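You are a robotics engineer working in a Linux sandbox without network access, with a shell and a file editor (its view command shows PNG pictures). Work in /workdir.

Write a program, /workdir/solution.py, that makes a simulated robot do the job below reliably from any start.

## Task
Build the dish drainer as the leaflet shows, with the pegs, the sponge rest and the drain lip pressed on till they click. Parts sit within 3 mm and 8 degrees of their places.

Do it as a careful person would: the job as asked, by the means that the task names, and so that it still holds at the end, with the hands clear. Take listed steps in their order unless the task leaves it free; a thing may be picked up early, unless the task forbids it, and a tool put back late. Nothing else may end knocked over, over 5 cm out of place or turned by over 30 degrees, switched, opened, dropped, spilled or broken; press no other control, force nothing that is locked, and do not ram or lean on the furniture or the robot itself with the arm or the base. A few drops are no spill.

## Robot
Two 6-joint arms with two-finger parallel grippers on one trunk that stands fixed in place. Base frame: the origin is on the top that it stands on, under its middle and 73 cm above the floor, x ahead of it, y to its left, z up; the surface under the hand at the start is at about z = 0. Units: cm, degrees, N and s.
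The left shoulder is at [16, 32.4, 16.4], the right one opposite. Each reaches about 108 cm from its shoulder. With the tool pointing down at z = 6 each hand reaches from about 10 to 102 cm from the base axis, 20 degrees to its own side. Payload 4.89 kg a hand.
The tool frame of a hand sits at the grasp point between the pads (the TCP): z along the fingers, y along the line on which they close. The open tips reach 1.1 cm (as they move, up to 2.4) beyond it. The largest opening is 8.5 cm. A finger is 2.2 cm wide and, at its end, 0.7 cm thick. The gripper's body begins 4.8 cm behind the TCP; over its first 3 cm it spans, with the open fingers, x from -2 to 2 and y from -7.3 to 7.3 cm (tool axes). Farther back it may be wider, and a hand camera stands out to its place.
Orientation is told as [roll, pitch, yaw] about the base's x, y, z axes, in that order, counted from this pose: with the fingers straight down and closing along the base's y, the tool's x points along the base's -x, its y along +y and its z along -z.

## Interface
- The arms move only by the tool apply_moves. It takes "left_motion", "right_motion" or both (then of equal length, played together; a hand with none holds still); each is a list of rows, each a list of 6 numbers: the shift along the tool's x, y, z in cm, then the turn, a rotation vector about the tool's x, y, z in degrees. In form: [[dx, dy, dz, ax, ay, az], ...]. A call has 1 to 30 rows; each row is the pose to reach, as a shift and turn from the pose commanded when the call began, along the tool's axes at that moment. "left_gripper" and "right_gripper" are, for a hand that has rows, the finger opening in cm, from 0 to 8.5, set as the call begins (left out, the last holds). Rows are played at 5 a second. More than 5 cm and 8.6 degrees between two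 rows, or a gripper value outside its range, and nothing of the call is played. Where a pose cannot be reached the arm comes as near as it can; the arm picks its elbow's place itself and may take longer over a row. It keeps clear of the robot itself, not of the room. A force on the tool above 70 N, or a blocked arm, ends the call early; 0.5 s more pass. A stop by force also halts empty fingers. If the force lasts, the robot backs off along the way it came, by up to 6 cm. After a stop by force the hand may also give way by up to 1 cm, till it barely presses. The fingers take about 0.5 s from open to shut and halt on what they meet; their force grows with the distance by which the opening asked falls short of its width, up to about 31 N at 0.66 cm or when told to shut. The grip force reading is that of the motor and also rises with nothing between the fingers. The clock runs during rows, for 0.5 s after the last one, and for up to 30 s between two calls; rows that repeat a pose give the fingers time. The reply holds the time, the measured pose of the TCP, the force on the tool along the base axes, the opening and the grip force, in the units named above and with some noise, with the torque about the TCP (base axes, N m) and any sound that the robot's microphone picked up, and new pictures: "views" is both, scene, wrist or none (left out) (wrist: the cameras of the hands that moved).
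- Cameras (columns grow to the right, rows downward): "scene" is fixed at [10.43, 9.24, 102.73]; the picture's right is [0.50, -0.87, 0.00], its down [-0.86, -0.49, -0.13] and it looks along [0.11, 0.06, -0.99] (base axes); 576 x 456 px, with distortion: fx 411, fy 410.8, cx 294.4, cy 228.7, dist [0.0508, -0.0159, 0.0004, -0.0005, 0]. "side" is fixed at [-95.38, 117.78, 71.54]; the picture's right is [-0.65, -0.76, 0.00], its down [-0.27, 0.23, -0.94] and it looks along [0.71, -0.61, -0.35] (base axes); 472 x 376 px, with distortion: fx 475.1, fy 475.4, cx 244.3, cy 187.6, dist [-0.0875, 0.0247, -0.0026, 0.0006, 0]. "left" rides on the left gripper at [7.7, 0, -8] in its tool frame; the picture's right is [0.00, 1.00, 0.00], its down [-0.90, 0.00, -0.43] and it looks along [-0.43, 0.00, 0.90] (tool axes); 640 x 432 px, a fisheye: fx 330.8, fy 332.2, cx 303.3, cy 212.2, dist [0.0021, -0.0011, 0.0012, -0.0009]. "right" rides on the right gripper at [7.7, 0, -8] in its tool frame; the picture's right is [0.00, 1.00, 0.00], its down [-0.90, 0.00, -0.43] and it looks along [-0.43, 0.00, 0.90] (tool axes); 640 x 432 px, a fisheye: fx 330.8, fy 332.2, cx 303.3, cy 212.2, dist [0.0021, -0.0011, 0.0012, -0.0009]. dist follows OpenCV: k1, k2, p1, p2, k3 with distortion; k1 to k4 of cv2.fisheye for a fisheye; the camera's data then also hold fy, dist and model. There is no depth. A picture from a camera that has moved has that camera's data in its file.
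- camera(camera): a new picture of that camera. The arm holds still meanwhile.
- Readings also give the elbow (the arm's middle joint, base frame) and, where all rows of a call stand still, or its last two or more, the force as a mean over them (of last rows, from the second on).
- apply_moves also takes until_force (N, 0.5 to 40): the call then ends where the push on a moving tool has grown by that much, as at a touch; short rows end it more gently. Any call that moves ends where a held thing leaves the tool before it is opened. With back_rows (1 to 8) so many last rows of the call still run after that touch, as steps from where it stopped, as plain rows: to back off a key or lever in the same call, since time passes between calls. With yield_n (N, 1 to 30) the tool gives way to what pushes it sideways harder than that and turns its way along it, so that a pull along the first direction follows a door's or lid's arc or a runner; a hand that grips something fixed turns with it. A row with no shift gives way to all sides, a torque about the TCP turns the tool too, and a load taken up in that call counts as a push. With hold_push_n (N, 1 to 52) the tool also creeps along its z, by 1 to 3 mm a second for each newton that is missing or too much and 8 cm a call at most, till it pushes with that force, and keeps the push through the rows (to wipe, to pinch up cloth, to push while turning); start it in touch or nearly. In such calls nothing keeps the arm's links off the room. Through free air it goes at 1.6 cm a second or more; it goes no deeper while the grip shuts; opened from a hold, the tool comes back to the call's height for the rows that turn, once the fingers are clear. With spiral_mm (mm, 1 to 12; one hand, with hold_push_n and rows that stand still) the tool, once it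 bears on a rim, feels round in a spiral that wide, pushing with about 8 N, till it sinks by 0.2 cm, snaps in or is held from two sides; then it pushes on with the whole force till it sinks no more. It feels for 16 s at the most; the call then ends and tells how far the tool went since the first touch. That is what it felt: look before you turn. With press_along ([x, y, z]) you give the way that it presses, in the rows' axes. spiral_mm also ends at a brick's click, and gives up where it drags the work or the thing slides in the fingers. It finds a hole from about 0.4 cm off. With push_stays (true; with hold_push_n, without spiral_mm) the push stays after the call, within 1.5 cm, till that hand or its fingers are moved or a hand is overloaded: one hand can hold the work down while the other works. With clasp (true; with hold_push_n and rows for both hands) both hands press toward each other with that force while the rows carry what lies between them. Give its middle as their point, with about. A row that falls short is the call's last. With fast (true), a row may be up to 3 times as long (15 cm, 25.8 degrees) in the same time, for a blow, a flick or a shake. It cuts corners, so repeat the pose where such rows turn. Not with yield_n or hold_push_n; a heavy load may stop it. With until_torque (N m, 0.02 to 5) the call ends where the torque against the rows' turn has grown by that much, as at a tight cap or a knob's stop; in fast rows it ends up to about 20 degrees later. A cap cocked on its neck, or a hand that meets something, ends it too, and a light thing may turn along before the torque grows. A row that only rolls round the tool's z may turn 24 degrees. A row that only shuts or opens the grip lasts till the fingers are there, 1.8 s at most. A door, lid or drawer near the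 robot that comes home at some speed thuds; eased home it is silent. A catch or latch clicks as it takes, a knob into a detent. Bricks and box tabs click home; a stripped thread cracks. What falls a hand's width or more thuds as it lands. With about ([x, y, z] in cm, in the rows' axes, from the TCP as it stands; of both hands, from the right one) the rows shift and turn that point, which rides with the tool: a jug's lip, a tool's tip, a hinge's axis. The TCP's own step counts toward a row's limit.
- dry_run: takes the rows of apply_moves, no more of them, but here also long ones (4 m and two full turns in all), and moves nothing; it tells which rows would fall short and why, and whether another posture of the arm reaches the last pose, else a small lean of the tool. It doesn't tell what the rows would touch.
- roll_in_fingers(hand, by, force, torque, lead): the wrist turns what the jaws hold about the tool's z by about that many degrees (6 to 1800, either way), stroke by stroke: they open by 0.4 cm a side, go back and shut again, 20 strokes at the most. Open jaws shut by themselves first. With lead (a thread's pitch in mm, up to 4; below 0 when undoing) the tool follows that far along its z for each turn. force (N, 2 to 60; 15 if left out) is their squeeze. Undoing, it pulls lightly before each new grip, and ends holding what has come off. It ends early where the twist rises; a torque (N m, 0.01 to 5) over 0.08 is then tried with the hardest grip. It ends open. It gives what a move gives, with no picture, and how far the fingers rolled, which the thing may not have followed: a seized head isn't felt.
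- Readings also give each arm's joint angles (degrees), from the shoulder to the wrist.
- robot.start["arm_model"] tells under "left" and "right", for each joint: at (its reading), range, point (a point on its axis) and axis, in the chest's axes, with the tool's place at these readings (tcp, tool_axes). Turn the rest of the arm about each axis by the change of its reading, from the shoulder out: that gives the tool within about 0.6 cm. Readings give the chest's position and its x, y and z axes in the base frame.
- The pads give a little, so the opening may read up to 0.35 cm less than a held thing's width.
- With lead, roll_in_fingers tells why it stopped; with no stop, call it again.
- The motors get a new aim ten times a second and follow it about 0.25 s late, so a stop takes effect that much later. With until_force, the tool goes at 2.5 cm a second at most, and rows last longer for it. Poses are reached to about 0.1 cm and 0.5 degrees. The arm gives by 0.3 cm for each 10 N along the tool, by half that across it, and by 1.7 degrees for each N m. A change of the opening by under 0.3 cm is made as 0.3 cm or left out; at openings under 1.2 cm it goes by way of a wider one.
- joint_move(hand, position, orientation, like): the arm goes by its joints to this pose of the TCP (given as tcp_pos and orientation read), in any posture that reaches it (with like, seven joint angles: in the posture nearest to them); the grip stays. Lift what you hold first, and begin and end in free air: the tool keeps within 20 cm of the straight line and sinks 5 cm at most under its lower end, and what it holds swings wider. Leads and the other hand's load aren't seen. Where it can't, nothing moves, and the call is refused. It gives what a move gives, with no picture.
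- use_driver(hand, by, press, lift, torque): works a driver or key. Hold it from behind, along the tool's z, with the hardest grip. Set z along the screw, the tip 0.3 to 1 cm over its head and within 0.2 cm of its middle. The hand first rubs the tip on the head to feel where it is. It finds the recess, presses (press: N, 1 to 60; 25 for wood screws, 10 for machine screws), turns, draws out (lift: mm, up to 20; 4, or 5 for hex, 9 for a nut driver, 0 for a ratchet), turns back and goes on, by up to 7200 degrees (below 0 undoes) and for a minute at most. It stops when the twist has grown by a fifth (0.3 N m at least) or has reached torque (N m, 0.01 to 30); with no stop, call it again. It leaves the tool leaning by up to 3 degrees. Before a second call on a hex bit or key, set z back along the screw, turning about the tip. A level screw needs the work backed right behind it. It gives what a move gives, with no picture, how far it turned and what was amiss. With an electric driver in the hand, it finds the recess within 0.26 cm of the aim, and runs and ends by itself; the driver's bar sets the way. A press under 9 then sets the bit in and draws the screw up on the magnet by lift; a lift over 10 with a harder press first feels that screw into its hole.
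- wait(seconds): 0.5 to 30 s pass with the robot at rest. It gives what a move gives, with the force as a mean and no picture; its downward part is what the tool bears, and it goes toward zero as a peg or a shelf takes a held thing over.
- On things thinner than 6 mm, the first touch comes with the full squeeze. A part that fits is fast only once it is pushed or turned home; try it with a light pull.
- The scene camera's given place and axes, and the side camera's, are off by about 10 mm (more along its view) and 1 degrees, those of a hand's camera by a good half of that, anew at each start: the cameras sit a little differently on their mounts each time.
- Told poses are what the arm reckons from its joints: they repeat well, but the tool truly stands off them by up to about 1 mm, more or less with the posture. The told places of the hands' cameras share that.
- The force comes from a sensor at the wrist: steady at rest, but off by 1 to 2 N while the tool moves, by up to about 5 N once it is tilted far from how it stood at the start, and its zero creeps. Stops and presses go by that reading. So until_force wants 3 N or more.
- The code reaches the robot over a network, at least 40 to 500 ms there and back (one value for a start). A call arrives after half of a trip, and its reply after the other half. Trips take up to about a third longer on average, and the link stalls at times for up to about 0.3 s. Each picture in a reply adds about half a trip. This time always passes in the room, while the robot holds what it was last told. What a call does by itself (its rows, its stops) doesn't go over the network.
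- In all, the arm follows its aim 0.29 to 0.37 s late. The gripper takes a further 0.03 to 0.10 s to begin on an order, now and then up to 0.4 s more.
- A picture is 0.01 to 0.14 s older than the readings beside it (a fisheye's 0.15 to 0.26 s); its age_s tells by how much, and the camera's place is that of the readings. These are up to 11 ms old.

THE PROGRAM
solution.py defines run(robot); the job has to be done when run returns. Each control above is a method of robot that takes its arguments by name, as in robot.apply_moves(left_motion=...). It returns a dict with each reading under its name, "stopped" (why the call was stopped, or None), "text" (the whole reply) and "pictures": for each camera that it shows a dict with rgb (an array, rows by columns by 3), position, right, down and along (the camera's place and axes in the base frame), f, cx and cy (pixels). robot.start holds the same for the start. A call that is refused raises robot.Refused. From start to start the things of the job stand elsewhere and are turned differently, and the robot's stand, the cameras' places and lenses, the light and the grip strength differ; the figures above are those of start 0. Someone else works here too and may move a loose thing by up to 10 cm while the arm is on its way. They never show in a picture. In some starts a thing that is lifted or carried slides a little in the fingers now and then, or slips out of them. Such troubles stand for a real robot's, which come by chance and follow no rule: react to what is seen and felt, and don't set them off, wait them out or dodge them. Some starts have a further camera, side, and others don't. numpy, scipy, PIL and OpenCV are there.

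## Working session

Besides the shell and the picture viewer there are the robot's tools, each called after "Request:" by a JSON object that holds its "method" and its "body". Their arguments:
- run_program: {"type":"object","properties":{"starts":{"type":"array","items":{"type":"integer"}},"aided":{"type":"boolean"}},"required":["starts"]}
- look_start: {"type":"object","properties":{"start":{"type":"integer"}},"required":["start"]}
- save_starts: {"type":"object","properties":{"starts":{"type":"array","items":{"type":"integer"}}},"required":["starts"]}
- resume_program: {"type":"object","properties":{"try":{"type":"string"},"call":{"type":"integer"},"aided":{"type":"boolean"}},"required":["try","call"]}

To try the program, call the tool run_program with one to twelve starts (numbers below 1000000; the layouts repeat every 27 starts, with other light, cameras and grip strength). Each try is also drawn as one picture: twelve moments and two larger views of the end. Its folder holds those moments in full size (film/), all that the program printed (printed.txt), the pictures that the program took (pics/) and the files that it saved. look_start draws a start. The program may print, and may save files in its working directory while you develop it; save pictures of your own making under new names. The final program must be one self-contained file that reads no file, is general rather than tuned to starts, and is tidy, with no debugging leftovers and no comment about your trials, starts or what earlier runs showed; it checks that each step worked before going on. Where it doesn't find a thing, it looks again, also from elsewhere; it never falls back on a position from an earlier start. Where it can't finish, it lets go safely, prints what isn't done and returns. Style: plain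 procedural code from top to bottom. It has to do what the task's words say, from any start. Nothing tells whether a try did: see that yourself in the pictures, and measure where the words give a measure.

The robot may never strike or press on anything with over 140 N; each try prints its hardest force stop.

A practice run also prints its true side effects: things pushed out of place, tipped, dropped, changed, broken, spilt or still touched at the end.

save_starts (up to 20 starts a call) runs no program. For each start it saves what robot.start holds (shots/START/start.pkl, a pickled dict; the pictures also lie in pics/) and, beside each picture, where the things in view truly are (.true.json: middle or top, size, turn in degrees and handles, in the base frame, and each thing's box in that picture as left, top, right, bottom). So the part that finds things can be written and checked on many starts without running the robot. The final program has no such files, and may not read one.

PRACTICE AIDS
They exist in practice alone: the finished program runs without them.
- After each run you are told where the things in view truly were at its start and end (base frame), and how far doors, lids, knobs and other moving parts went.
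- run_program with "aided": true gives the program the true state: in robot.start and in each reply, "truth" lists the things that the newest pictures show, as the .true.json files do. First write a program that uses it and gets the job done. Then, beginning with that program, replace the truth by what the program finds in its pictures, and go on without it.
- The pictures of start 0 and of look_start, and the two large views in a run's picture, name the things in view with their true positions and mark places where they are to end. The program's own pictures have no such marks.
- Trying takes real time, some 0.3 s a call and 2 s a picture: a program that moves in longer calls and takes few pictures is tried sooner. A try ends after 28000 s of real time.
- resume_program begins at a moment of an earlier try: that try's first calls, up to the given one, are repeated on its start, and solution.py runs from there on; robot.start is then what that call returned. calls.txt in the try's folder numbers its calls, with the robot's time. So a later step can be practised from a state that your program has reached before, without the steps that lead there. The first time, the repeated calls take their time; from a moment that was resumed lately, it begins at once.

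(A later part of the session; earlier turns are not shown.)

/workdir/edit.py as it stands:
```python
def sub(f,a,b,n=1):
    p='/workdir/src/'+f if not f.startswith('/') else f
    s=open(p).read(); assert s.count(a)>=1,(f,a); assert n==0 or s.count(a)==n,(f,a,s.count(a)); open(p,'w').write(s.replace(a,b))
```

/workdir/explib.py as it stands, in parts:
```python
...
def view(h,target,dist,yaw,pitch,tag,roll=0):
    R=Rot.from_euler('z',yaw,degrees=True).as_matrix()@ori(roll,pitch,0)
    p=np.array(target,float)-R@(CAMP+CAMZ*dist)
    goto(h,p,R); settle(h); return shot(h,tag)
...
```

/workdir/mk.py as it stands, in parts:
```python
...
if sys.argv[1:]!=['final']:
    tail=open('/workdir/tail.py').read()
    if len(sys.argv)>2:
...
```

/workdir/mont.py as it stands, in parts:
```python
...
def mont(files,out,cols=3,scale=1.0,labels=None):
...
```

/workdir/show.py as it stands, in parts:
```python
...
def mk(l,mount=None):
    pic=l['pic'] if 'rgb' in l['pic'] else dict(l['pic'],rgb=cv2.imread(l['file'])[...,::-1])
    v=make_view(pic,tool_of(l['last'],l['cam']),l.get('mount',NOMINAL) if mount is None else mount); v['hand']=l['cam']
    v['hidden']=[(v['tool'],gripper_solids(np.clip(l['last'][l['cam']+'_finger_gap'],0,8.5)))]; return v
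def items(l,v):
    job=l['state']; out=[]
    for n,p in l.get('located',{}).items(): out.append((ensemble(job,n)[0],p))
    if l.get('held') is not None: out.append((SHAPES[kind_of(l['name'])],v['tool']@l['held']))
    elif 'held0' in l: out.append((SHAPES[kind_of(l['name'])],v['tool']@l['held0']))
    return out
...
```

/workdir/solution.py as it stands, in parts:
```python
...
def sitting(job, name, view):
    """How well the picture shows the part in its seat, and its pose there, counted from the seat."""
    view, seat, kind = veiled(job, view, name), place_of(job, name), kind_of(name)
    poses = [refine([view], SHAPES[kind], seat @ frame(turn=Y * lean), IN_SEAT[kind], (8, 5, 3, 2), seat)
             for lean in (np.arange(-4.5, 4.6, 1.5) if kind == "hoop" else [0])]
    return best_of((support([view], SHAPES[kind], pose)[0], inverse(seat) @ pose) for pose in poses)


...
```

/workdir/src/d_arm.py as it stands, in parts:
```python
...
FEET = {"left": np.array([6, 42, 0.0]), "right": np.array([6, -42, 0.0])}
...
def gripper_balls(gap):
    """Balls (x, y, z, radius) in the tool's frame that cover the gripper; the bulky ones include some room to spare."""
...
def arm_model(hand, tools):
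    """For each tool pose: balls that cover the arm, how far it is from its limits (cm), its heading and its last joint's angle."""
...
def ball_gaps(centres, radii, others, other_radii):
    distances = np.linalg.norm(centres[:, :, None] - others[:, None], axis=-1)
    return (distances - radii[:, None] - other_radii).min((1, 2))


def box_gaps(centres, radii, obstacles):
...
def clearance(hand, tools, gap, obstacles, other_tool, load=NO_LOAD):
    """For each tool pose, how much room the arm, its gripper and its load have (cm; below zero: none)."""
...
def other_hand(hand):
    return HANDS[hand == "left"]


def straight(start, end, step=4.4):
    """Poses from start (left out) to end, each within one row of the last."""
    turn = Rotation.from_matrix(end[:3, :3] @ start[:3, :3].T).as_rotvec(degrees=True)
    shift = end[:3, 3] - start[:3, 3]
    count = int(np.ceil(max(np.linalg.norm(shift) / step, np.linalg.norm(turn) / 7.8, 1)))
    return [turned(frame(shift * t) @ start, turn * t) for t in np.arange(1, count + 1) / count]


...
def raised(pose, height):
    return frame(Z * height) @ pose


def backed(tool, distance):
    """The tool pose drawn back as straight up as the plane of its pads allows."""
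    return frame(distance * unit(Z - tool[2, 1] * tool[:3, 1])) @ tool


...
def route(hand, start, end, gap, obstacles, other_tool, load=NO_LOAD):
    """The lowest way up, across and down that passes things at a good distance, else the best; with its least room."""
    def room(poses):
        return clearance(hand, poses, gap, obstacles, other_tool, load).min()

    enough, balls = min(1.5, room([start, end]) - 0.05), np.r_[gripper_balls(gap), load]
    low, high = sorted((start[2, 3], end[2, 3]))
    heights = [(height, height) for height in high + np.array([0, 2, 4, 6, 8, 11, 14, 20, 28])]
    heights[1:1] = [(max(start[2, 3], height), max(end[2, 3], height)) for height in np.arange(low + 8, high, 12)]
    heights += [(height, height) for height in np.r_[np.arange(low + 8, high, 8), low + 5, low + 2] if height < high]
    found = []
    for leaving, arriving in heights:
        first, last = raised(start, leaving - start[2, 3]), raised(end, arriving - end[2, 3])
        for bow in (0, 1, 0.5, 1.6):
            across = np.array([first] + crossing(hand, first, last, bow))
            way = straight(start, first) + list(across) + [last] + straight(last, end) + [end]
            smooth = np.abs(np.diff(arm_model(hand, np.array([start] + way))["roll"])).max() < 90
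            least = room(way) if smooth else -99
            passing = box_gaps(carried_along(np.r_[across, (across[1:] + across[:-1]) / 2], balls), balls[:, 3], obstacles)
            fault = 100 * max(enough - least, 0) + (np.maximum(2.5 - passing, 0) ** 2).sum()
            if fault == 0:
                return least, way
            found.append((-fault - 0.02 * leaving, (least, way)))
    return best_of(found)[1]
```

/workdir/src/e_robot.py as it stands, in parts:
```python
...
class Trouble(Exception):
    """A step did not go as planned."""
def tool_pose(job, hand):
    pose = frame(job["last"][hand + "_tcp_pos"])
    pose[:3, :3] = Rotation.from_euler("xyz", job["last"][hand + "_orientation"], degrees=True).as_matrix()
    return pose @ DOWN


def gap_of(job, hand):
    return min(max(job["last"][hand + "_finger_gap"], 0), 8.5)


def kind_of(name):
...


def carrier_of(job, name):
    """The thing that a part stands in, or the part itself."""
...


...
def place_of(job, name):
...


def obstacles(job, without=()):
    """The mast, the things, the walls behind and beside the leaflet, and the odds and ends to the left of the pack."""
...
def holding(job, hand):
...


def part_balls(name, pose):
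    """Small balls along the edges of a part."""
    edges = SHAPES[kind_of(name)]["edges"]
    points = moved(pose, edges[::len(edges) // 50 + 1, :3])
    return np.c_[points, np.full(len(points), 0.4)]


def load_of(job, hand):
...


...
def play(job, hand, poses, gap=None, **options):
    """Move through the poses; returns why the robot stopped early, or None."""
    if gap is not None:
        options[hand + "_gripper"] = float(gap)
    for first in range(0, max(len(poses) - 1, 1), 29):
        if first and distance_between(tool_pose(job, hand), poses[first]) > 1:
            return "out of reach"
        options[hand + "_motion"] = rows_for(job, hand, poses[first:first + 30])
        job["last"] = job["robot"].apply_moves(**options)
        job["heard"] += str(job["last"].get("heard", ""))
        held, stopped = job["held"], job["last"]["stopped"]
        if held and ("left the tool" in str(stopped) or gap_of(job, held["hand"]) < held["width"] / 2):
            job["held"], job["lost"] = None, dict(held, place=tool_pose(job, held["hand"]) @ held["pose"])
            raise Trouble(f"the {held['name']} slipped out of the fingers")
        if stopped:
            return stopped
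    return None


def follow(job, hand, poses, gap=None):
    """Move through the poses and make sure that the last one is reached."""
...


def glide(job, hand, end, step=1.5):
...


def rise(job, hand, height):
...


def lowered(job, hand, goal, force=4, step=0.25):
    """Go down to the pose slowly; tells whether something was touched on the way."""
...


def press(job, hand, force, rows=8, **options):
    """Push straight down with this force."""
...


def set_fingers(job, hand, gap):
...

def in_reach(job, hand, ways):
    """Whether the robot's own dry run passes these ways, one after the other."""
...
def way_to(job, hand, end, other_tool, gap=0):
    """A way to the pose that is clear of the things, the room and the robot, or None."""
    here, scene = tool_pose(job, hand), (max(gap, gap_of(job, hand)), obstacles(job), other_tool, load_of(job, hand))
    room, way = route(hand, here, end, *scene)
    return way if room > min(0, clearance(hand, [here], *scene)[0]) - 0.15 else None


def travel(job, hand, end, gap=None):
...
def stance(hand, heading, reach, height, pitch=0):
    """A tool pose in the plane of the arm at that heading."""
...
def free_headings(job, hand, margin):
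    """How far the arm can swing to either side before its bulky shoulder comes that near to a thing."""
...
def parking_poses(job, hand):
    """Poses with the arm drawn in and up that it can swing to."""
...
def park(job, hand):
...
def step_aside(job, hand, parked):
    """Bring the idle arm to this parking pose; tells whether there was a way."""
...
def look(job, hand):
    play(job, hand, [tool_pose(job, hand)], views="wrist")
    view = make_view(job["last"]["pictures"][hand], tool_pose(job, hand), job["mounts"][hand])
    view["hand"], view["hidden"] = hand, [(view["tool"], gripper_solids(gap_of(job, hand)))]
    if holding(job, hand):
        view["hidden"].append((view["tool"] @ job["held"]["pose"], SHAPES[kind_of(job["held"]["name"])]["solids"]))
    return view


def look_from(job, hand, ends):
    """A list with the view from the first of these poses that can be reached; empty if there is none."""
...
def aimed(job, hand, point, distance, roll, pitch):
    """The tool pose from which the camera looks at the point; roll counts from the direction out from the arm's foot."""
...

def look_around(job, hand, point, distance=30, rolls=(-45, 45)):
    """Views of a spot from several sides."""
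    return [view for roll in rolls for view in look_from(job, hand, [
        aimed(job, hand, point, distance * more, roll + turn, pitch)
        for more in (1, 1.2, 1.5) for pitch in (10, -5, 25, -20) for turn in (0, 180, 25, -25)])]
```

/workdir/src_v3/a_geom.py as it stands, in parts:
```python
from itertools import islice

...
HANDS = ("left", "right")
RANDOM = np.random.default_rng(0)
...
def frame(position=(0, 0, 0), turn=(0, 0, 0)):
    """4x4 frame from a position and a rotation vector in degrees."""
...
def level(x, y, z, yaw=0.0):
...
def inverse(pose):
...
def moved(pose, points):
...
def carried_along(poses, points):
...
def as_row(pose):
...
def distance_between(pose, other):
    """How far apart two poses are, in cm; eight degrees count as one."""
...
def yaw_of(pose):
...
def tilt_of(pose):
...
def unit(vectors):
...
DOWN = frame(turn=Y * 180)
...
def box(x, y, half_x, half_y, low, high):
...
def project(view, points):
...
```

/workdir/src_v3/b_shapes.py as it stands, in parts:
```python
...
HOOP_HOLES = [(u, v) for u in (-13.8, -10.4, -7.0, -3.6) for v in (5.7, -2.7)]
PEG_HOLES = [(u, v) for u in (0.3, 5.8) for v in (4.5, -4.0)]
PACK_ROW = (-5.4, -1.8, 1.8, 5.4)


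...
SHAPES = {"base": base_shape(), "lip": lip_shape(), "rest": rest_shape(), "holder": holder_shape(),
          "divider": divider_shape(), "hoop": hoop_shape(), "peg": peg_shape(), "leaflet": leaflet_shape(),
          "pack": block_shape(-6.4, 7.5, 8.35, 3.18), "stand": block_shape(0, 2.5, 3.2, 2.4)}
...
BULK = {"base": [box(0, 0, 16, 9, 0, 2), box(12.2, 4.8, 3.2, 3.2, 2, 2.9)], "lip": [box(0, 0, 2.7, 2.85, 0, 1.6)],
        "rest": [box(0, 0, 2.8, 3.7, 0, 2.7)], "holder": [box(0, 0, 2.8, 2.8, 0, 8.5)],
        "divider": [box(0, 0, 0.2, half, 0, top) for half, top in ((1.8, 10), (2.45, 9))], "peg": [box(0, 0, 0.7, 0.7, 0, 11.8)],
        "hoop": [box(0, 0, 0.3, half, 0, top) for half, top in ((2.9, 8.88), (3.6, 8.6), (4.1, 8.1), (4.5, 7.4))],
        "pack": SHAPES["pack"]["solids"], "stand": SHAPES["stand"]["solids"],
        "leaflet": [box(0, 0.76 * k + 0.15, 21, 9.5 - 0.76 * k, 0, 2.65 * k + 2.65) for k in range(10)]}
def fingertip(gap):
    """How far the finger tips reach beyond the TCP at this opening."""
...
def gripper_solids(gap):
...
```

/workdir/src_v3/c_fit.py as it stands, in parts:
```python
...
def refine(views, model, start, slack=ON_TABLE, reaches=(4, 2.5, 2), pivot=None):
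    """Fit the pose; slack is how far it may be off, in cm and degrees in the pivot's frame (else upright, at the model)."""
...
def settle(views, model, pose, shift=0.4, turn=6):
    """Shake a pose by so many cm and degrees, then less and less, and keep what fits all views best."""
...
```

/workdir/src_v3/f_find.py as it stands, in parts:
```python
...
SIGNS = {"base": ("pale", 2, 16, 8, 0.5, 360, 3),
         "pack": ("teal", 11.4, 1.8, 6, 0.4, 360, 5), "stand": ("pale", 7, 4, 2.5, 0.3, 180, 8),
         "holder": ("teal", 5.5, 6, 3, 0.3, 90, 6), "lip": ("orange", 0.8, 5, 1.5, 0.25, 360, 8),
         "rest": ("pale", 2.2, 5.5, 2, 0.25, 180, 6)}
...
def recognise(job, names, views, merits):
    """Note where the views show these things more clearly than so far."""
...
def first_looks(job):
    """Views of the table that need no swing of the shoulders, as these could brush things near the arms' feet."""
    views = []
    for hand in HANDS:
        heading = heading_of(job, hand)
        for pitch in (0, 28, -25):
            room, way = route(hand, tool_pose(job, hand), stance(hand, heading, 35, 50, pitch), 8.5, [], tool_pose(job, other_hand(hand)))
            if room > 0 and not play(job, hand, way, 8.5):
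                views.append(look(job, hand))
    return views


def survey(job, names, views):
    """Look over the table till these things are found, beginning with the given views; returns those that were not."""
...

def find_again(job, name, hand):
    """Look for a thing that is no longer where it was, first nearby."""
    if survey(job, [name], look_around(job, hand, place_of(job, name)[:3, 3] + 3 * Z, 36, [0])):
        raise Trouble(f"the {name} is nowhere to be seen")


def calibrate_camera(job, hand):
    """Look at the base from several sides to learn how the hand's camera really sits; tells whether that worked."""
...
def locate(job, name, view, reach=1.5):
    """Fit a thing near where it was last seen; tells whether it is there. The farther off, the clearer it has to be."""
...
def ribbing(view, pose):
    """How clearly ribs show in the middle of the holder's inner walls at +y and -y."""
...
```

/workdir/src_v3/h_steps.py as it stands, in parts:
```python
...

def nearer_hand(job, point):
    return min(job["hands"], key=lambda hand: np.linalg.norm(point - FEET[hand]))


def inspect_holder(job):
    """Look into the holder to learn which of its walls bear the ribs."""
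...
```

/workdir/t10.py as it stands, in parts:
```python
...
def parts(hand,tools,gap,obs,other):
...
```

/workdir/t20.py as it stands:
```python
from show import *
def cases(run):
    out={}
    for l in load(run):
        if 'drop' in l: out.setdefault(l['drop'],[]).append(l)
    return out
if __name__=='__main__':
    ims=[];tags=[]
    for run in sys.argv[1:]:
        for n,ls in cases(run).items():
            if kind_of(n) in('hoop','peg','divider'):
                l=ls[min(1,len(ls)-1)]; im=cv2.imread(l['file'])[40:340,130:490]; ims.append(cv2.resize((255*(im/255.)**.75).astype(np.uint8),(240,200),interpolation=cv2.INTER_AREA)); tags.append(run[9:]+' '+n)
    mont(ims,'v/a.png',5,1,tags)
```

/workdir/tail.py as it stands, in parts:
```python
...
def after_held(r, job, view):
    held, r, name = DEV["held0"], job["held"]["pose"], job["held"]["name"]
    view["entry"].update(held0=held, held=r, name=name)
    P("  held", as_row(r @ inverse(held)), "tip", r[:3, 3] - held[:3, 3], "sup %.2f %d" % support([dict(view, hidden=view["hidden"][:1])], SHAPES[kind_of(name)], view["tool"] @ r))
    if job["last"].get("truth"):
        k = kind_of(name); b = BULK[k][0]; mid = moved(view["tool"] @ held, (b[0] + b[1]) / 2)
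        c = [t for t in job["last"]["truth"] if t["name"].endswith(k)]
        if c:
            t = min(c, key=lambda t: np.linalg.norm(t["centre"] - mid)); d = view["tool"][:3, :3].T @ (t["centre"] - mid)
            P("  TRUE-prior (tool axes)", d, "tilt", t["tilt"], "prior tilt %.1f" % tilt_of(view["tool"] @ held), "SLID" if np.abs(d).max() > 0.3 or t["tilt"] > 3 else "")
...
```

```bash
cd /workdir; cat > e3.py <<'EOF'
from edit import sub
sub('d_arm.py','''    """The lowest way up, across and down that passes things at a good distance, else the best; with its least room."""''',
'''    """The lowest way up, across and down that passes things at a good distance, else the best; with the room that it lacks."""''')
sub('d_arm.py','''    enough, balls = min(1.5, room([start, end]) - 0.05), np.r_[gripper_balls(gap), load]
''','''    needed, enough, balls = min(0, room([start])), min(1.5, room([start, end]) - 0.05), np.r_[gripper_balls(gap), load]
''')
sub('d_arm.py','''                return least, way
            found.append((-fault - 0.02 * leaving, (least, way)))''','''                return needed - least, way
            found.append((-fault - 0.02 * leaving, (needed - least, way)))''')
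sub('e_robot.py','''    here, scene = tool_pose(job, hand), (max(gap, gap_of(job, hand)), obstacles(job), other_tool, load_of(job, hand))
    room, way = route(hand, here, end, *scene)
    return way if room > min(0, clearance(hand, [here], *scene)[0]) - 0.15 else None''',
'''    lack, way = route(hand, tool_pose(job, hand), end, max(gap, gap_of(job, hand)), obstacles(job), other_tool, load_of(job, hand))
    return way if lack < 0.15 else None''')
sub('f_find.py','''            room, way = route(''','''            lack, way = route(''')
sub('f_find.py','''            if room > 0 and not play''','''            if lack <= 0 and not play''')
sub('e_robot.py','''        job["last"] = job["robot"].apply_moves(**options)
''','''        job["last"], job["busy"] = job["robot"].apply_moves(**options), hand
''')
sub('e_robot.py','''            job["held"], job["lost"] = None, dict(held, place=tool_pose(job, held["hand"]) @ held["pose"])
''','''            passed = np.argmin([distance_between(pose, tool_pose(job, hand)) for pose in poses])
            tool = poses[max(passed - 2, 0)] if hand == held["hand"] else tool_pose(job, held["hand"])
            job["held"], job["missed at"] = None, moved(tool @ held["pose"], SHAPES[kind_of(held["name"])]["middle"])
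''')
sub('e_robot.py','''    view["hand"], view["hidden"] = hand, [(view["tool"], gripper_solids(gap_of(job, hand)))]
    if holding(job, hand):
        view["hidden"].append((view["tool"] @ job["held"]["pose"], SHAPES[kind_of(job["held"]["name"])]["solids"]))
    return view
''','''    view["hand"], view["hidden"] = hand, [(tool_pose(job, each), gripper_solids(gap_of(job, each))) for each in HANDS]
    if job["held"]:
        view["hidden"].append((held_place(job), SHAPES[kind_of(job["held"]["name"])]["solids"]))
    return view
''')
sub('e_robot.py','''def part_balls(name''','''def held_place(job):
    return tool_pose(job, job["held"]["hand"]) @ job["held"]["pose"]


def part_balls(name''')
sub('e_robot.py','''def look_around(job, hand, point''','''def nearer_hand(job, point):
    return min(job["hands"], key=lambda hand: np.linalg.norm(point - FEET[hand]))


def look_around(job, hand, point''')
sub('/workdir/tail.py','view["hidden"][:1]','view["hidden"][:2]')
EOF
python e3.py
cat > src/g_job.py <<'EOF'


# ---------------------------------------------------------------- planning a step

# Each grip: the closing direction about the part's z, the point between the pads, the part's width there.
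GRIPS = {"lip": [(0, (0, 1.5, 1.3), 5.4)],
         "rest": [(0, (0, 0, 1.9), 5.6), (90, (0, 0, 1.9), 7.4)],
         "holder": [(0, (0, 0, 7.2), 5.6), (90, (0, 0, 7.2), 5.6)],
         "divider": [(0, (0, 0, 9.3), 0.4)],
         "hoop": [(0, (0, 0, 8.2), 0.6)],
         "peg": [(turn, (0, 0, 10.8), 1.6) for turn in (90, 60, 120)]}
# Grips that only serve to shift a part to a better spot.
SHIFTING_GRIPS = {"lip": [(90, (x, 0, 1.3), 5.7) for x in (2.3, -2.3)] + [(0, (x, -1, 1.5), 0.3) for x in (2.55, -2.55)],
                  "rest": [(0, (x, 0, 2.6), 0.25) for x in (2.67, -2.67)] + [(90, (0, y, 2.6), 0.25) for y in (3.57, -3.57)],
                  "holder": []}
# Grips for a part that lies; they leave its top free for the other hand.
LYING_GRIPS = {"lip": [(90, (0, 0, 0.3), 5.7)] + [(0, (0, y, 0.8), 5.4) for y in (-1.7, 1.7)],
               "rest": [(0, (0, 0, 1.8), 5.6), (90, (0, 0, 1.8), 7.4)],
               "holder": [(turn, (0, 0, 2), 5.6) for turn in (0, 90)],
               "divider": [(90, (0, 0, z), 4.85) for z in (2.5, 4.5)] + [(0, (0, y, 3.5), 0.4) for y in (1.5, -1.5)],
               "hoop": [(turn, (0, y, z), 0.6) for turn in range(0, 180, 15) for y in (4.2, -4.2) for z in (1.8, 4)],
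               "peg": [(turn, (0, 0, z), 1.2) for turn in range(0, 180, 15) for z in (2, 4, 6)]}
# Each seat: how far the part goes in from first touch, the force that presses it home, the turns that leave it alike.
FITS = {"lip": (0.85, 28, (0,)), "rest": (0.85, 28, (0, 180)), "holder": (0.87, 10, (0, 180)),
        "divider": (8.2, 10, (0, 180)), "hoop": (1.45, 10, (0, 180)), "peg": (1.4, 14, range(0, 360, 30))}
SEATS = {"lip": [(-8.7, -9.13, 2)], "rest": [(12.3, -4.5, 2)], "holder": [(12.2, 4.8, 2)], "divider": [(12.2, 4.8, 2.3)],
         "hoop": [(u, 1.5, 0.55) for u, _ in HOOP_HOLES[::2]], "peg": [(u, v, 0.6) for u, v in PEG_HOLES]}
LIFT, HOVER = 5, 6


def grip_of(pose, lean, width):
    return {"pose": pose, "lean": lean, "width": width, "open": min(width + 1.5, 8.5)}


def grips(choices, most_lean):
    """The ways to hold a standing part: the tool's pose in the part's frame, its lean, and the openings."""
    result = []
    for lean in range(-most_lean, most_lean + 1, 10):
        low = 0.4 + 0.9 * np.cos(np.radians(lean)) + 1.1 * abs(np.sin(np.radians(lean)))
        for turn, (x, y, z), width in choices:
            for flip in (90, -90):
                pose = level(x, y, z + max(0, low - 1.3) * (z < 3), turn + flip) @ frame(turn=Y * lean) @ DOWN
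                result.append(grip_of(pose @ frame(Z * (0.9 - fingertip(width))), lean, width))
    return result


def lying_grips(job, name):
    """The ways to take a part as it lies: from above, and as deep as what is under it allows."""
    place, result = place_of(job, name), []
    part, things = part_balls(name, place), obstacles(job, [name]) + [(np.eye(4), [box(0, 0, 200, 200, -9, 0)])]
    for turn, point, width in LYING_GRIPS[kind_of(name)]:
        across = (place @ level(0, 0, 0, turn))[:3, 0]
        slope = np.degrees(np.arcsin(across[2]))
        if abs(slope) > (8 if kind_of(name) in ("hoop", "peg") else 40):
            continue
        middle = level(*moved(place, point), np.degrees(np.arctan2(across[1], across[0]))) @ frame(turn=-Y * slope * (abs(slope) > 8))
        opened = gripper_balls(min(width + 1.5, 8.5))
        balls = np.r_[gripper_balls(width), opened]
        for flip, lean in product((90, -90), (0, 15, -15, 30, -30)):
            deepest = middle @ level(0, 0, 0, flip) @ frame(turn=Y * lean) @ DOWN @ frame(Z * (0.9 - fingertip(width)))
            tools = np.array([backed(deepest, distance) for distance in np.linspace(0, 0.9, 31)])
            tools = tools[box_gaps(carried_along(tools, balls), balls[:, 3], things) > 0.055][:1]
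            if len(tools) and ball_gaps(carried_along(tools, opened), opened[:, 3], part[None, :, :3], part[:, 3])[0] > 0:
                result.append(grip_of(inverse(place) @ tools[0], lean, width))
    return result


def plans(job, name, source, targets, choices, hands=None):
    """Ways to take a part from the source pose to one of the target poses, the better ones first."""
    parkings = {hand: parking_poses(job, hand) for hand in HANDS}
    swings = {hand: free_headings(job, hand, 0.1) for hand in HANDS}

    def leaning(least, most):
        for rank in range(max(map(len, parkings.values()))):
            found = [plan for hand in hands or job["hands"] for parked in parkings[other_hand(hand)][rank:rank + 1]
                     for grip in choices if least <= abs(grip["lean"]) <= most
                     for plan in placings(job, name, [source] + targets, dict(grip, hand=hand, parked=parked), swings[hand])]
            for plan in sorted(found, key=lambda plan: plan["cost"])[:8]:
                start, end = raised(source @ plan["pose"], LIFT), raised(plan["target"] @ plan["pose"], FITS[kind_of(name)][0] + 1.5)
                lack, plan["way"] = route(plan["hand"], start, end, plan["width"], obstacles(job, [name]), plan["parked"],
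                                          part_balls(name, inverse(plan["pose"])))
                if lack < 0.01:
                    yield plan

    for leans in ((0, 10), (11, 20), (21, 90)):
        yield from islice(leaning(*leans), 16)


def placings(job, name, places, grip, swing):
    """Plans, with their costs, for the best two of the later places to which this grip can take the part from the first."""
    hand, tools = grip["hand"], np.array(places) @ grip["pose"]
    arm = arm_model(hand, tools)
    usable = (arm["slack"] > 0) & (arm["heading"] > swing[0]) & (arm["heading"] < swing[1])
    if not (usable[0] and usable[1:].any()):
        return []
    stack = [backed(tool, height) for tool in tools for height in (0, 2, 4, HOVER, HOVER + 4)]
    rooms = clearance(hand, stack, grip["open"], obstacles(job, [name]), grip["parked"]).reshape(len(tools), -1).min(1)
    rooms, rolls = np.minimum(rooms[0], rooms * usable), arm["roll"]
    reach = np.linalg.norm(tools[:, :3, 3] - FEET[hand], axis=1)
    costs = (abs(grip["lean"] + 3) / 10 + grip["width"] / 2 + np.maximum(np.maximum(reach[0], reach) - 60, 0) / 15
             + (abs(rolls[0]) + np.abs(rolls) + np.abs(rolls - rolls[0])) / 350 + 0.3 / (np.abs(rooms) + 0.1))
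    return [dict(grip, target=places[k], cost=costs[k]) for k in np.argsort(costs) if k and rooms[k] >= 0.05][:2]


def choose(job, name, candidates):
    """The first plan that the robot's own dry run passes, with the idle arm put out of its way; or None. No grip gets a third try."""
    for plan in islice(candidates, 60):
        hand, grip = plan["hand"], place_of(job, name) @ plan["pose"]
        tries = sum(other == hand and distance_between(grip, pose) < 0.6 for other, pose in job["tried"])
        if tries < 2 and step_aside(job, other_hand(hand), plan["parked"]):
            way = way_to(job, hand, backed(grip, HOVER), plan["parked"], plan["open"])
            if way and in_reach(job, hand, [way, [grip], plan["way"], [plan["target"] @ plan["pose"]]]):
                job["tried"].append((hand, grip))
                return plan
    return None


def seat_poses(job, name, spot):
    return [place_of(job, "base") @ level(*spot, turn) for turn in FITS[kind_of(name)][2]]


def standing_grips(name):
    return grips(GRIPS[kind_of(name)], 20 if name in SHIFTING_GRIPS else 40)


def good_places(job, name, spot, near):
    """Free poses on the table, near that point, from which a part can be taken to its seat with an upright hand."""
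    places = np.array([(x, y, 0) for x in range(18, 56, 4) for y in range(-50, 50, 4)], float)
    free = box_gaps(places[:, None] + Z, np.zeros(1), obstacles(job, [name]))
    far = np.min([np.linalg.norm(places - foot, axis=1) for foot in FEET.values()], axis=0)
    usable = (free > 6) & (far > 28)
    costs = np.linalg.norm(places - near, axis=1) - 4 * np.minimum(free, 10)
    poses = (level(*place, yaw) for place in places[usable][np.argsort(costs[usable])][:24:2] for yaw in range(0, 360, 45))
    seats, upright = seat_poses(job, name, spot), grips(GRIPS[name], 10)
    return list(islice((pose for pose in poses if next(plans(job, name, pose, seats, upright), None)), 24))


def meetings(job, targets, choices):
    """Plans for the idle hand to take the held part over, each with the part's pose in the air between the arms."""
    held, name = job["held"], job["held"]["name"]
    giver, taker, things = held["hand"], other_hand(held["hand"]), obstacles(job)
    poses = np.tile(np.eye(4), (5000, 1, 1))
    poses[:, :3, :3] = Rotation.random(len(poses), random_state=RANDOM).as_matrix()
    poses[:, :3, 3] = RANDOM.uniform((28, -15, 24), (46, 15, 38), (len(poses), 3))

    def strain(hand, tools):
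        arm = arm_model(hand, tools)
        return (2 * (1 + tools[:, 2, 2]) ** 2 + 3 * tools[:, 2, 1] ** 2 + (arm["roll"] / 150) ** 2
                + 10 * np.maximum(1 - arm["slack"] / 4, 0))

    giving, found = poses @ inverse(held["pose"]), []
    for grip in choices:
        costs = strain(giver, giving) + strain(taker, poses @ grip["pose"]) + abs(grip["lean"] + 3) / 10
        found += [(costs[k], k, grip) for k in np.argsort(costs)[:4]]
    for _, k, grip in sorted(found, key=lambda item: item[0]):
        taking = poses[k] @ grip["pose"]
        if all(clearance(hand, [tool @ frame(-Z * back) for back in (0, 2, 4, 8)], gap, things, other).min() > 0
               for hand, tool, gap, other in ((giver, giving[k], held["open"], taking), (taker, taking, grip["open"], giving[k]))):
            for plan in islice(plans(job, name, poses[k], targets, [grip], [taker]), 1):
                yield dict(plan, meeting=poses[k])
EOF
sed -i 's/^from itertools import islice/from itertools import islice, product/' src/a_geom.py
```

```text
(no output)
```

```bash
cd /workdir; python - <<'EOF'
from edit import sub
sub('g_job.py','Rotation.random(len(poses), random_state=RANDOM).as_matrix()','Rotation.from_quat(RANDOM.normal(size=(len(poses), 4))).as_matrix()')
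sub('f_find.py','''def find_again(job, name, hand):
    """Look for a thing that is no longer where it was, first nearby."""
    if survey(job, [name], look_around(job, hand, place_of(job, name)[:3, 3] + 3 * Z, 36, [0])):
        raise Trouble(f"the {name} is nowhere to be seen")
''','''def find_again(job, name, near):
    """Look for a thing that stands on the table, first near that point; tells whether it was found."""
    return not survey(job, [name], look_around(job, near * (1, 1, 0) + 3 * Z, 36, [0], job["busy"]))
''')
sub('e_robot.py','''def nearer_hand(job, point):
    return min(job["hands"], key=lambda hand: np.linalg.norm(point - FEET[hand]))


def look_around(job, hand, point, distance=30, rolls=(-45, 45)):
    """Views of a spot from several sides."""
    return [view for roll in rolls for view in look_from(job, hand, [
        aimed(job, hand, point, distance * more, roll + turn, pitch)
        for more in (1, 1.2, 1.5) for pitch in (10, -5, 25, -20) for turn in (0, 180, 25, -25)])]
''','''def nearer_hand(job, point):
    return min(job["hands"], key=lambda hand: abs(np.linalg.norm(point - FEET[hand]) - 45))


def look_around(job, point, distance, rolls, hand=None):
    """Views of a spot from several sides, with the given hand's camera or else the handier one."""
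    first = hand if hand in job["hands"] else nearer_hand(job, point)
    views = []
    for hand in sorted(job["hands"], key=lambda each: each != first):
        for roll in rolls[len(views):]:
            views += look_from(job, hand, [aimed(job, hand, point, distance * more, roll + turn, pitch)
                                           for more in (1, 1.2, 1.5) for pitch in (10, -5, 25, -20) for turn in (0, 25, -25, 180)])
    return views
''')
EOF
cat > src/h_steps.py <<'EOF'


# ---------------------------------------------------------------- taking and putting

# How far a part may have shifted in the fingers, along and about the tool's axes. Hoop and divider show only their edge.
IN_HAND = {"hoop": (0.003, 0.05, 0.003, 0.7, 0.02, 0.3), "divider": (0.003, 0.05, 0.003, 0.7, 0.02, 0.3),
           "peg": (0.05, 0.05, 0.3, 0.7, 1, 0.1)}
IN_HAND.update(dict.fromkeys(("lip", "rest", "holder"), (0.1, 0.05, 0.2, 1, 3, 0.5)))
# Where a finger can press on the parts that click home.
PRESS_POINTS = {"lip": (0, 1.73, 0.85), "rest": (0, 0, 1.2), "peg": (0, 0, 11.8)}
# Where to feel for a seat: along the pads, where the camera tells least; for a hoop across and along it.
PROBES = (0, 0, 0.3, -0.3, 0.6, -0.6, 0.9, -0.9)
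PECKS = sorted(((0.12 * i, 0.14 * j + 0.07 * (i % 2)) for i in range(-3, 4) for j in range(-5, 6)),
               key=lambda spot: np.hypot(2 * spot[0], spot[1]))[:48]


def grasp(job, name, plan, place, origin):
    """Shut the fingers on the part at that place; it centres itself between the pads."""
    hand = plan["hand"]
    set_fingers(job, hand, 0)
    if abs(gap_of(job, hand) - plan["width"]) > 0.25:
        set_fingers(job, hand, plan["open"])
        raise Trouble(f"the grip on the {name} failed")
    offset = as_row(inverse(tool_pose(job, hand)) @ place @ plan["pose"]) * (1, 0, 1, 0, 1, 0)
    job["held"] = dict(plan, name=name, origin=origin, grip=plan["pose"], pose=frame(offset[:3], offset[3:]) @ inverse(plan["pose"]))
    job["things"][name] = {"on": None, "pose": None}


def pick(job, name, plan):
    """Take the part and lift it clear."""
    hand, carrier = plan["hand"], carrier_of(job, name)
    travel(job, hand, backed(place_of(job, name) @ plan["pose"], HOVER), plan["open"])
    if not locate(job, carrier, look(job, hand)):
        raise Trouble(f"the {carrier} is not where it was")
    grip = place_of(job, name) @ plan["pose"]
    follow(job, hand, straight(tool_pose(job, hand), backed(grip, HOVER - 1)))
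    lowered(job, hand, grip, 6, 0.4)
    if distance_between(tool_pose(job, hand), grip) > 0.4 or not locate(job, carrier, look(job, hand), 0.3):
        raise Trouble(f"the {name} is not between the fingers")
    grasp(job, name, plan, place_of(job, name), job["things"][name])
    glide(job, hand, raised(tool_pose(job, hand), LIFT))


def carry(job, place):
    travel(job, job["held"]["hand"], place @ inverse(job["held"]["pose"]))


def release(job, on, pose):
    held, job["held"] = job["held"], None
    job["things"][held["name"]] = {"on": on, "pose": pose}
    set_fingers(job, held["hand"], held["open"])


def set_down(job, place):
    """Put the held part on the table."""
    hand = job["held"]["hand"]
    carry(job, raised(place, 2.4))
    lowered(job, hand, raised(place, -0.8) @ inverse(job["held"]["pose"]))
    release(job, None, place)
    rise(job, hand, HOVER)


def measure_held(job, view):
    """Correct the part's pose in the fingers by the picture."""
    held, tool, kind = job["held"], view["tool"], kind_of(job["held"]["name"])
    bare = dict(view, hidden=view["hidden"][:2])
    held["pose"] = inverse(tool) @ refine([bare], SHAPES[kind], tool @ held["pose"], IN_HAND[kind], (6, 4, 2.5, 2), tool)


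def study_held(job):
    """Fit the part's pose in the fingers anew, to the pictures of both hands."""
    views = [dict(view, hidden=view["hidden"][:2]) for view in [look(job, hand) for hand in HANDS]]
    held = job["held"]
    held["pose"] = inverse(tool_pose(job, held["hand"])) @ settle(views, SHAPES[kind_of(held["name"])], held_place(job), 0.3, 3)


def align(job, on, seat, height):
    """Look at the held part and the thing that takes it, and bring the part level over its seat."""
    hand = job["held"]["hand"]
    view = look(job, hand)
    measure_held(job, view)
    if not locate(job, on, view):
        raise Trouble(f"the {on} is not where it was")
    glide(job, hand, raised(place_of(job, on) @ seat, height) @ inverse(job["held"]["pose"]), 1.0)


def feel_in(job, on, seat, depth, force):
    """Let the held part down into its seat, feeling round in a spiral where it bears on a rim; tells whether it went in."""
    hand = job["held"]["hand"]

    def to_go():
        return (place_of(job, on) @ seat - held_place(job))[:3, 3]

    def entered():
        return "snap" in job["heard"] or -to_go()[2] < max(depth - 2, 0.5 * depth)

    for probe in PROBES:
        align(job, on, seat, depth + 1)
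        aim = frame(to_go() + probe * unit(np.cross(tool_pose(job, hand)[:3, 1], Z))) @ tool_pose(job, hand)
        follow(job, hand, [raised(aim, depth + 0.9)] * 2)
        lowered(job, hand, raised(aim, -0.5))
        if not entered():
            press(job, hand, force, 3, spiral_mm=3)
        if entered():
            return True
        rise(job, hand, depth + 1.5 + to_go()[2])
    return False


def peck_in(job, on, seat, depth, force):
    """The same for a hoop, whose tips stick where they bear: light touches at one spot after the other."""
    held, hand = job["held"], job["held"]["hand"]

    def height():
        return (held_place(job) - place_of(job, on) @ seat)[2, 3]

    def touch(x, y, clear):
        aim = place_of(job, on) @ seat @ level(x, y, 0) @ inverse(held["pose"])
        lifted = raised(tool_pose(job, hand), depth + clear - height())
        follow(job, hand, straight(tool_pose(job, hand), lifted, 0.6) + [lifted] + [raised(aim, depth + clear)] * 2)
        lowered(job, hand, raised(aim, -0.6), 3.5, 0.12)
        return height()

    for first in range(0, len(PECKS), 12):
        align(job, on, seat, depth + 1)
        if not first and touch(0, 0, 1) < 0.35:
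            return True
        flat = touch(0.8, 0, 1)
        held["pose"] = inverse(tool_pose(job, hand)) @ raised(held_place(job), depth - flat)
        for x, y in PECKS[first:first + 12]:
            if depth - 0.8 < touch(x, y, 0.4) < depth - 0.2:
                press(job, hand, force, 4)
            if height() < depth - 0.8:
                return True
        rise(job, hand, 1.5)
    return False


def insert(job, on, seat, depth, force):
    """Carry the held part to its seat on that thing, feel it in, press it home and let go."""
    name, hand = job["held"]["name"], job["held"]["hand"]
    carry(job, raised(place_of(job, on) @ seat, depth + 1.5))
    job["heard"] = ""
    if not (peck_in if kind_of(name) == "hoop" else feel_in)(job, on, seat, depth, force):
        raise Trouble(f"the {name} does not go in")
    if "snap" not in job["heard"] and not locate(job, on, look(job, hand), 0.3):
        rise(job, hand, depth)
        raise Trouble(f"the {on} has moved")
    press(job, hand, force)
    if "snap" in job["heard"]:
        job["clicked"].add(name)
    release(job, on, seat)


def put_back(job):
    """Return the held part to where it was taken from."""
    held = job["held"]
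    on, pose = held["origin"]["on"], held["origin"]["pose"]
    if on:
        insert(job, on, pose, BULK[on][0][1, 2] - pose[2, 3], 8)
        rise(job, held["hand"], HOVER)
    else:
        set_down(job, pose)


def hand_over(job, targets, choices):
    """Pass the held part to the other hand, in a grip that can take it to one of the targets."""
    held, name = job["held"], job["held"]["name"]
    giver, taker = held["hand"], other_hand(held["hand"])
    for plan in islice(meetings(job, targets, choices), 20):
        way = way_to(job, giver, plan["meeting"] @ inverse(held["pose"]), tool_pose(job, taker))
        if way and in_reach(job, giver, [way]):
            follow(job, giver, way)
            job["things"][name]["pose"], grip = plan["meeting"], plan["meeting"] @ plan["pose"]
            way = way_to(job, taker, grip @ frame(-Z * HOVER), tool_pose(job, giver), plan["open"])
            job["things"][name]["pose"] = None
            if way and in_reach(job, taker, [way, [grip]]):
                break
    else:
        raise Trouble(f"the {name} cannot be passed to the {taker} hand")
    follow(job, taker, way, plan["open"])
    for back in (3, 0):
        study_held(job)
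        glide(job, taker, held_place(job) @ plan["pose"] @ frame(-Z * back), 0.6)
    grasp(job, name, plan, held_place(job), HOMES.get(name, {"on": None, "pose": plan["target"]}))
    set_fingers(job, giver, held["open"])
    glide(job, giver, tool_pose(job, giver) @ frame(-Z * 8))
    study_held(job)
    if not step_aside(job, giver, plan["parked"]):
        park(job, giver)


# ---------------------------------------------------------------- one part

def inspect_holder(job):
    """Look into the holder to learn which of its walls bear the ribs."""
    mouth = moved(place_of(job, "holder"), Z * 7)
    out = mouth - FEET[nearer_hand(job, mouth)]
    facing = (yaw_of(place_of(job, "holder")) - np.degrees(np.arctan2(out[1], out[0]))) % 90 - 90
    scores = []
    for view in look_around(job, mouth, 17, (facing, facing + 90)):
        if locate(job, "holder", view):
            scores.append([ribbing(view, place_of(job, "holder") @ level(0, 0, 0, turn)) for turn in (0, 90)])
    if not scores or np.max(scores) < 0.012:
        raise Trouble("the holder's ribs cannot be seen")
    job["things"]["holder"]["pose"] = place_of(job, "holder") @ level(0, 0, 0, 90 * np.sum(scores, 0).argmax())


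def take_standing(job, name, spot):
    """Take a part in a grip that can bring it to its seat; tells whether there was one."""
    if name == "holder":
        inspect_holder(job)
    plan = choose(job, name, plans(job, name, place_of(job, name), seat_poses(job, name, spot), standing_grips(name)))
    if plan:
        pick(job, name, plan)
    return bool(plan)


def shift(job, name, spot):
    """Set a part that stands awkwardly down on a better place; tells whether there was a way."""
    source, choices = place_of(job, name), grips(GRIPS[name] + SHIFTING_GRIPS[name], 40)
    plan = choose(job, name, plans(job, name, source, good_places(job, name, spot, source[:3, 3]), choices))
    if plan:
        pick(job, name, plan)
        set_down(job, plan["target"])
    return bool(plan)


def take_lying(job, name, spot):
    """Pick a part up as it lies and pass it to the other hand, upright; a part that can stand is then set down."""
    source, stands = place_of(job, name), name in SHIFTING_GRIPS
    targets = good_places(job, name, spot, np.array([35, 0, 0])) if stands else seat_poses(job, name, spot)
    choices = grips(GRIPS[name] + SHIFTING_GRIPS[name], 20) if stands else standing_grips(name)
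    givers = [other_hand(hand) for hand in job["hands"]
              if any(next(plans(job, name, target, [target], choices, [hand]), None) for target in targets)]
    plan = len(job["hands"]) == 2 and givers and choose(job, name, plans(job, name, source, [raised(source, 10)], lying_grips(job, name), givers))
    if not plan:
        raise Trouble(f"there is no way to take the {name}")
    pick(job, name, plan)
    hand_over(job, targets, choices)
    if stands:
        set_down(job, job["held"]["target"])


def fetch(job, name, spot):
    """Get the part into a hand, ready for its seat."""
    for _ in range(3):
        standing = tilt_of(place_of(job, name)) < 35
        if standing and take_standing(job, name, spot):
            break
        if not (standing and name in SHIFTING_GRIPS and shift(job, name, spot)):
            take_lying(job, name, spot)
        if job["held"]:
            break
    else:
        raise Trouble(f"there is no way to take the {name}")
    job["held"]["spot"] = spot


def straighten(job, name, hand, grip):
    """A hoop has play in its holes and may lean once it is let go; closing the fingers on it sets it upright."""
    for _ in range(3):
        if tilt_of(sitting(job, name, look(job, hand))[1]) < 1.7:
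            return
        glide(job, hand, place_of(job, name) @ grip["pose"])
        set_fingers(job, hand, 0)
        set_fingers(job, hand, grip["open"])


def push_home(job, name, hand, grip):
    """Press on a part that has not clicked with the tips of the shut fingers; tells whether it is down."""
    seat = place_of(job, name)
    tool = frame(moved(seat, PRESS_POINTS[kind_of(name)]) - (seat @ grip["pose"])[:3, 3]) @ seat @ grip["pose"] @ frame(-Z * fingertip(0))
    job["heard"] = ""
    set_fingers(job, hand, 0)
    glide(job, hand, raised(tool, 2.5))
    lowered(job, hand, raised(tool, -0.5))
    press(job, hand, 28)
    down = "snap" in job["heard"] or tool_pose(job, hand)[2, 3] < tool[2, 3] + 0.15 + 0.02 * abs(grip["lean"])
    rise(job, hand, HOVER)
    return down


def return_to(job, name):
    """Bring an open hand over a part that is in its seat already; gives the grip that it would take."""
    seat = place_of(job, name)
    plan = choose(job, name, plans(job, name, seat, [seat], standing_grips(name)))
    if not plan:
        raise Trouble(f"there is no way to the {name}")
    travel(job, plan["hand"], raised(seat @ plan["pose"], HOVER), plan["open"])
    if not locate(job, "base", look(job, plan["hand"])):
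        raise Trouble("the base is not where it was")
    return plan


def assemble(job, name, spot):
    """Take one part to its seat on the base, from wherever it is now, and see that it sits."""
    kind = kind_of(name)
    if job["things"][name]["on"] == "base":
        grip = return_to(job, name)
    else:
        if not job["held"]:
            fetch(job, name, spot)
        grip = dict(job["held"], pose=job["held"]["grip"])
        insert(job, "base", level(*spot, yaw_of(inverse(place_of(job, "base")) @ grip["target"])), *FITS[kind][:2])
    hand = grip["hand"]
    if kind == "hoop":
        straighten(job, name, hand, grip)
    rise(job, hand, HOVER)
    check_seat(job, name, [look(job, hand)])
    if kind in PRESS_POINTS and name not in job["clicked"]:
        over = raised(place_of(job, name) @ grip["pose"], HOVER)
        travel(job, hand, over)
        if not push_home(job, name, hand, grip):
            raise Trouble(f"the {name} does not click home")
        job["clicked"].add(name)


def check_seat(job, name, views):
    """Make sure that the part is in its seat, looking again from elsewhere if these views leave a doubt; gives its pose there."""
    middle = moved(place_of(job, name), SHAPES[kind_of(name)]["middle"])
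    pose = seen_in_place(job, name, views)
    if pose is None:
        pose = seen_in_place(job, name, look_around(job, middle, 24, (-60, 0, 60)))
    if pose is None:
        job["things"][name], job["missed at"] = {"on": None, "pose": None}, middle
        raise Trouble(f"the {name} is not in its seat")
    return pose


# ---------------------------------------------------------------- after a mishap

def draw_back(job):
    """Take the hand that moved last away from what it may be touching."""
    hand = job["busy"]
    tool = tool_pose(job, hand)
    end = backed(tool, HOVER) if tool[2, 3] < 22 else tool @ frame(-Z * HOVER)
    if clearance(hand, [end], gap_of(job, hand), obstacles(job), stance(other_hand(hand), 0, 20, 56))[0] > -0.5:
        play(job, hand, straight(tool, end, 1.5) + [end])


def aim_anew(job):
    """Find a way for the held part to its seat on a base that has moved; tells whether there is one."""
    held, hand = job["held"], job["held"]["hand"]
    name = held["name"]
    grip = grip_of(inverse(held["pose"]), held["lean"], held["width"])
    for plan in islice(plans(job, name, held_place(job), seat_poses(job, name, held["spot"]), [grip], [hand]), 4):
        if step_aside(job, other_hand(hand), plan["parked"]):
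            end = plan["target"] @ plan["pose"]
            way = way_to(job, hand, raised(end, FITS[kind_of(name)][0] + 1.5), plan["parked"])
            if way and in_reach(job, hand, [way, [end]]):
                held["target"] = plan["target"]
                return True
    return False


def recover(job, name, spot):
    """Get back to a state from which the step can be tried anew."""
    draw_back(job)
    thing, base = job["things"][name], place_of(job, "base")
    if job["held"] or thing["on"] == "base":
        if not find_again(job, "base", base[:3, 3]):
            raise Trouble("the base is nowhere to be seen")
        if job["held"] and not ("spot" in job["held"] and distance_between(base, place_of(job, "base")) > 0.7 and aim_anew(job)):
            put_back(job)
    elif thing["pose"] is None:
        find_fallen(job, name, spot, job["missed at"])
    else:
        carrier, place = carrier_of(job, name), place_of(job, name)
        if not (carrier in SIGNS and tilt_of(place) < 3 and place[2, 3] < 1 and find_again(job, carrier, place_of(job, carrier)[:3, 3])):
            find_fallen(job, name, spot, place[:3, 3])


# ---------------------------------------------------------------- the job

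def begin(robot):
    job = {"robot": robot, "last": robot.start, "busy": "right", "heard": "", "held": None, "missed at": None, "margin": 2.0,
           "hands": HANDS, "mounts": {}, "tried": [], "clicked": set(), "done": {},
           "things": {name: {"on": None, "pose": None} for name in ("base", "leaflet") + LOOSE}}
    job["things"].update({name: dict(home) for name, home in HOMES.items()})
    for hand in HANDS:
        picture, camera = robot.start["pictures"][hand], np.eye(4)
        camera[:3] = np.array([picture[key] for key in ("right", "down", "along", "position")], float).T
        job["mounts"][hand] = inverse(tool_pose(job, hand)) @ frame(camera[:3, 3], as_row(camera)[3:])
    return job


def take_stock(job):
    """Find what stands tall and the base, learn how the cameras sit, and then find the parts."""
    views = first_looks(job)
    recognise(job, ("pack", "stand"), views, {})
    if "base" in survey(job, ("base", "leaflet"), list(views)):
        raise Trouble("the base is nowhere to be seen")
    job["hands"] = [hand for hand in HANDS[::-1] if calibrate_camera(job, hand)
                    or not survey(job, ["base"], []) and calibrate_camera(job, hand)]
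    if not job["hands"]:
        raise Trouble("the base cannot be made out")
    missing = survey(job, LOOSE, views)
    if missing:
        raise Trouble(f"the {missing[0]} is nowhere to be seen")
    job["margin"] = 0.5


def fill_seat(job, names, spot):
    """Get one of these like parts into that seat, with several tries."""
    failures, name, trouble = dict.fromkeys(names, 0), names[0], None
    for _ in range(8):
        try:
            if trouble:
                recover(job, name, spot)
            if not job["held"] and job["things"][name]["on"] != "base":
                name = min(names, key=lambda each: (failures[each] // 3, each != name))
            assemble(job, name, spot)
            job["done"][name] = spot
            return
        except Trouble as error:
            trouble = error
            failures[name] += 1
    raise trouble


def build(job):
    """The leaflet's steps in their order; of like seats the one farthest from the arms' feet comes first."""
    for kind in FITS:
        for spot in sorted(SEATS[kind], key=lambda spot: -np.linalg.norm(moved(place_of(job, "base"), spot) - list(FEET.values()), axis=1).min()):
            if spot not in job["done"].values():
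                fill_seat(job, [name for name in job["things"] if kind_of(name) == kind and name not in job["done"]], spot)


def review(job):
    """Look the finished drainer over, and see to any part that has left its seat or leans."""
    views = look_around(job, moved(place_of(job, "base"), 4 * Z), 32, (-70, 0, 70), job["busy"])
    for name, spot in list(job["done"].items()):
        try:
            if tilt_of(check_seat(job, name, views)) < 2.5 or kind_of(name) != "hoop":
                continue
        except Trouble:
            del job["done"][name]
            find_fallen(job, name, spot, job["missed at"])
        fill_seat(job, [name], spot)


def let_go(job):
    """Get rid of a part that is still held, and take both hands clear."""
    with suppress(Trouble, job["robot"].Refused):
        if job["held"]:
            put_back(job)
    with suppress(Trouble, job["robot"].Refused):
        if job["held"]:
            hand = job["held"]["hand"]
            lowered(job, hand, raised(tool_pose(job, hand), -tool_pose(job, hand)[2, 3]))
            release(job, None, held_place(job))
            rise(job, hand, HOVER)
    for hand in (job["busy"], other_hand(job["busy"])):
        with suppress(Trouble, job["robot"].Refused):
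            park(job, hand)


def run(robot):
    job = begin(robot)
    try:
        take_stock(job)
        build(job)
        review(job)
        print("The dish drainer is built.")
    except (Trouble, robot.Refused) as error:
        left = [name for kind in FITS for name in job["things"] if kind_of(name) == kind and name not in job["done"]]
        print(f"Stopped, as {error}. Not fitted: {', '.join(left) or 'nothing'}.")
    let_go(job)
EOF
sed -i 's/^from itertools import islice, product/from contextlib import suppress\nfrom itertools import islice, product/' src/a_geom.py
python - <<'EOF'
from edit import sub
sub('b_shapes.py','''PACK_ROW = (-5.4, -1.8, 1.8, 5.4)
''','''LOOSE = ("pack", "holder", "rest", "lip", "stand")
# The parts that come standing in a block.
HOMES = {f"{kind} {number}": {"on": "pack", "pose": level(x, y, 0.4)}
         for kind, y in (("hoop", -9), ("peg", 0)) for number, x in enumerate((-5.4, -1.8, 1.8, 5.4), 1)}
HOMES["divider"] = {"on": "stand", "pose": level(0, 0, 0.4)}
''')
EOF
grep -n "PACK_ROW\|PARTS" src/*.py t*.py | head
```

```text
t2.py:5:PACK=joined([(SHAPES['pack'],(0,-6.4,0))]+[(SHAPES['peg'],(x,0,.4)) for x in PACK_ROW]+[(SHAPES['hoop'],(x,-9,.4)) for x in PACK_ROW])
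t2.py:10:'pack':('teal',11.4,1.8,[pts(SHAPES['peg'],10.1)+(x,0,.4) for x in PACK_ROW],6,360,5,.4,PACK)}
t4.py:7:    for k,x in enumerate(PACK_ROW): th[f'hoop {k}']={'on':'pack','pose':level(x,-9,.4)}
t4.py:8:    for k,x in enumerate(PACK_ROW): th[f'peg {k}']={'on':'pack','pose':level(x,0,.4)}
```

```bash
cd /workdir; cat > t24.py <<'EOF'
from t20 import *
ims=[];tags=[]
for run in ('021_start5','021_start6','021_start19'):
    ls=cases(run)['rest']
    T=[t for l in ls for t in l['truth'] if t['name'].endswith('rest')][0]; P=level(*T['centre'][:2],0,T['yaw'])
    for l in ls:
        v=mk(l); c=project(v,moved(P,(0,0,1.4))).astype(int); im=cv2.imread(l['file'])[max(c[1]-60,0):c[1]+60,max(c[0]-60,0):c[0]+60]
        ims.append(cv2.resize((255*(im/255.)**.9).astype(np.uint8),(380,380),interpolation=cv2.INTER_CUBIC)); tags.append(run)
mont(ims[:6],'v/a.png',3,1,tags)
print([t for t in ls[0]['truth'] if t['name'].endswith('rest')])
EOF
python t24.py
```

```text
[{'name': 'sponge rest', 'centre': [35.3, 7.6, 1.4], 'size': [5.6, 7.4, 2.7], 'yaw': 107.0, 'tilt': 0, 'foot_top_z': [0.0, 2.7]}]
```

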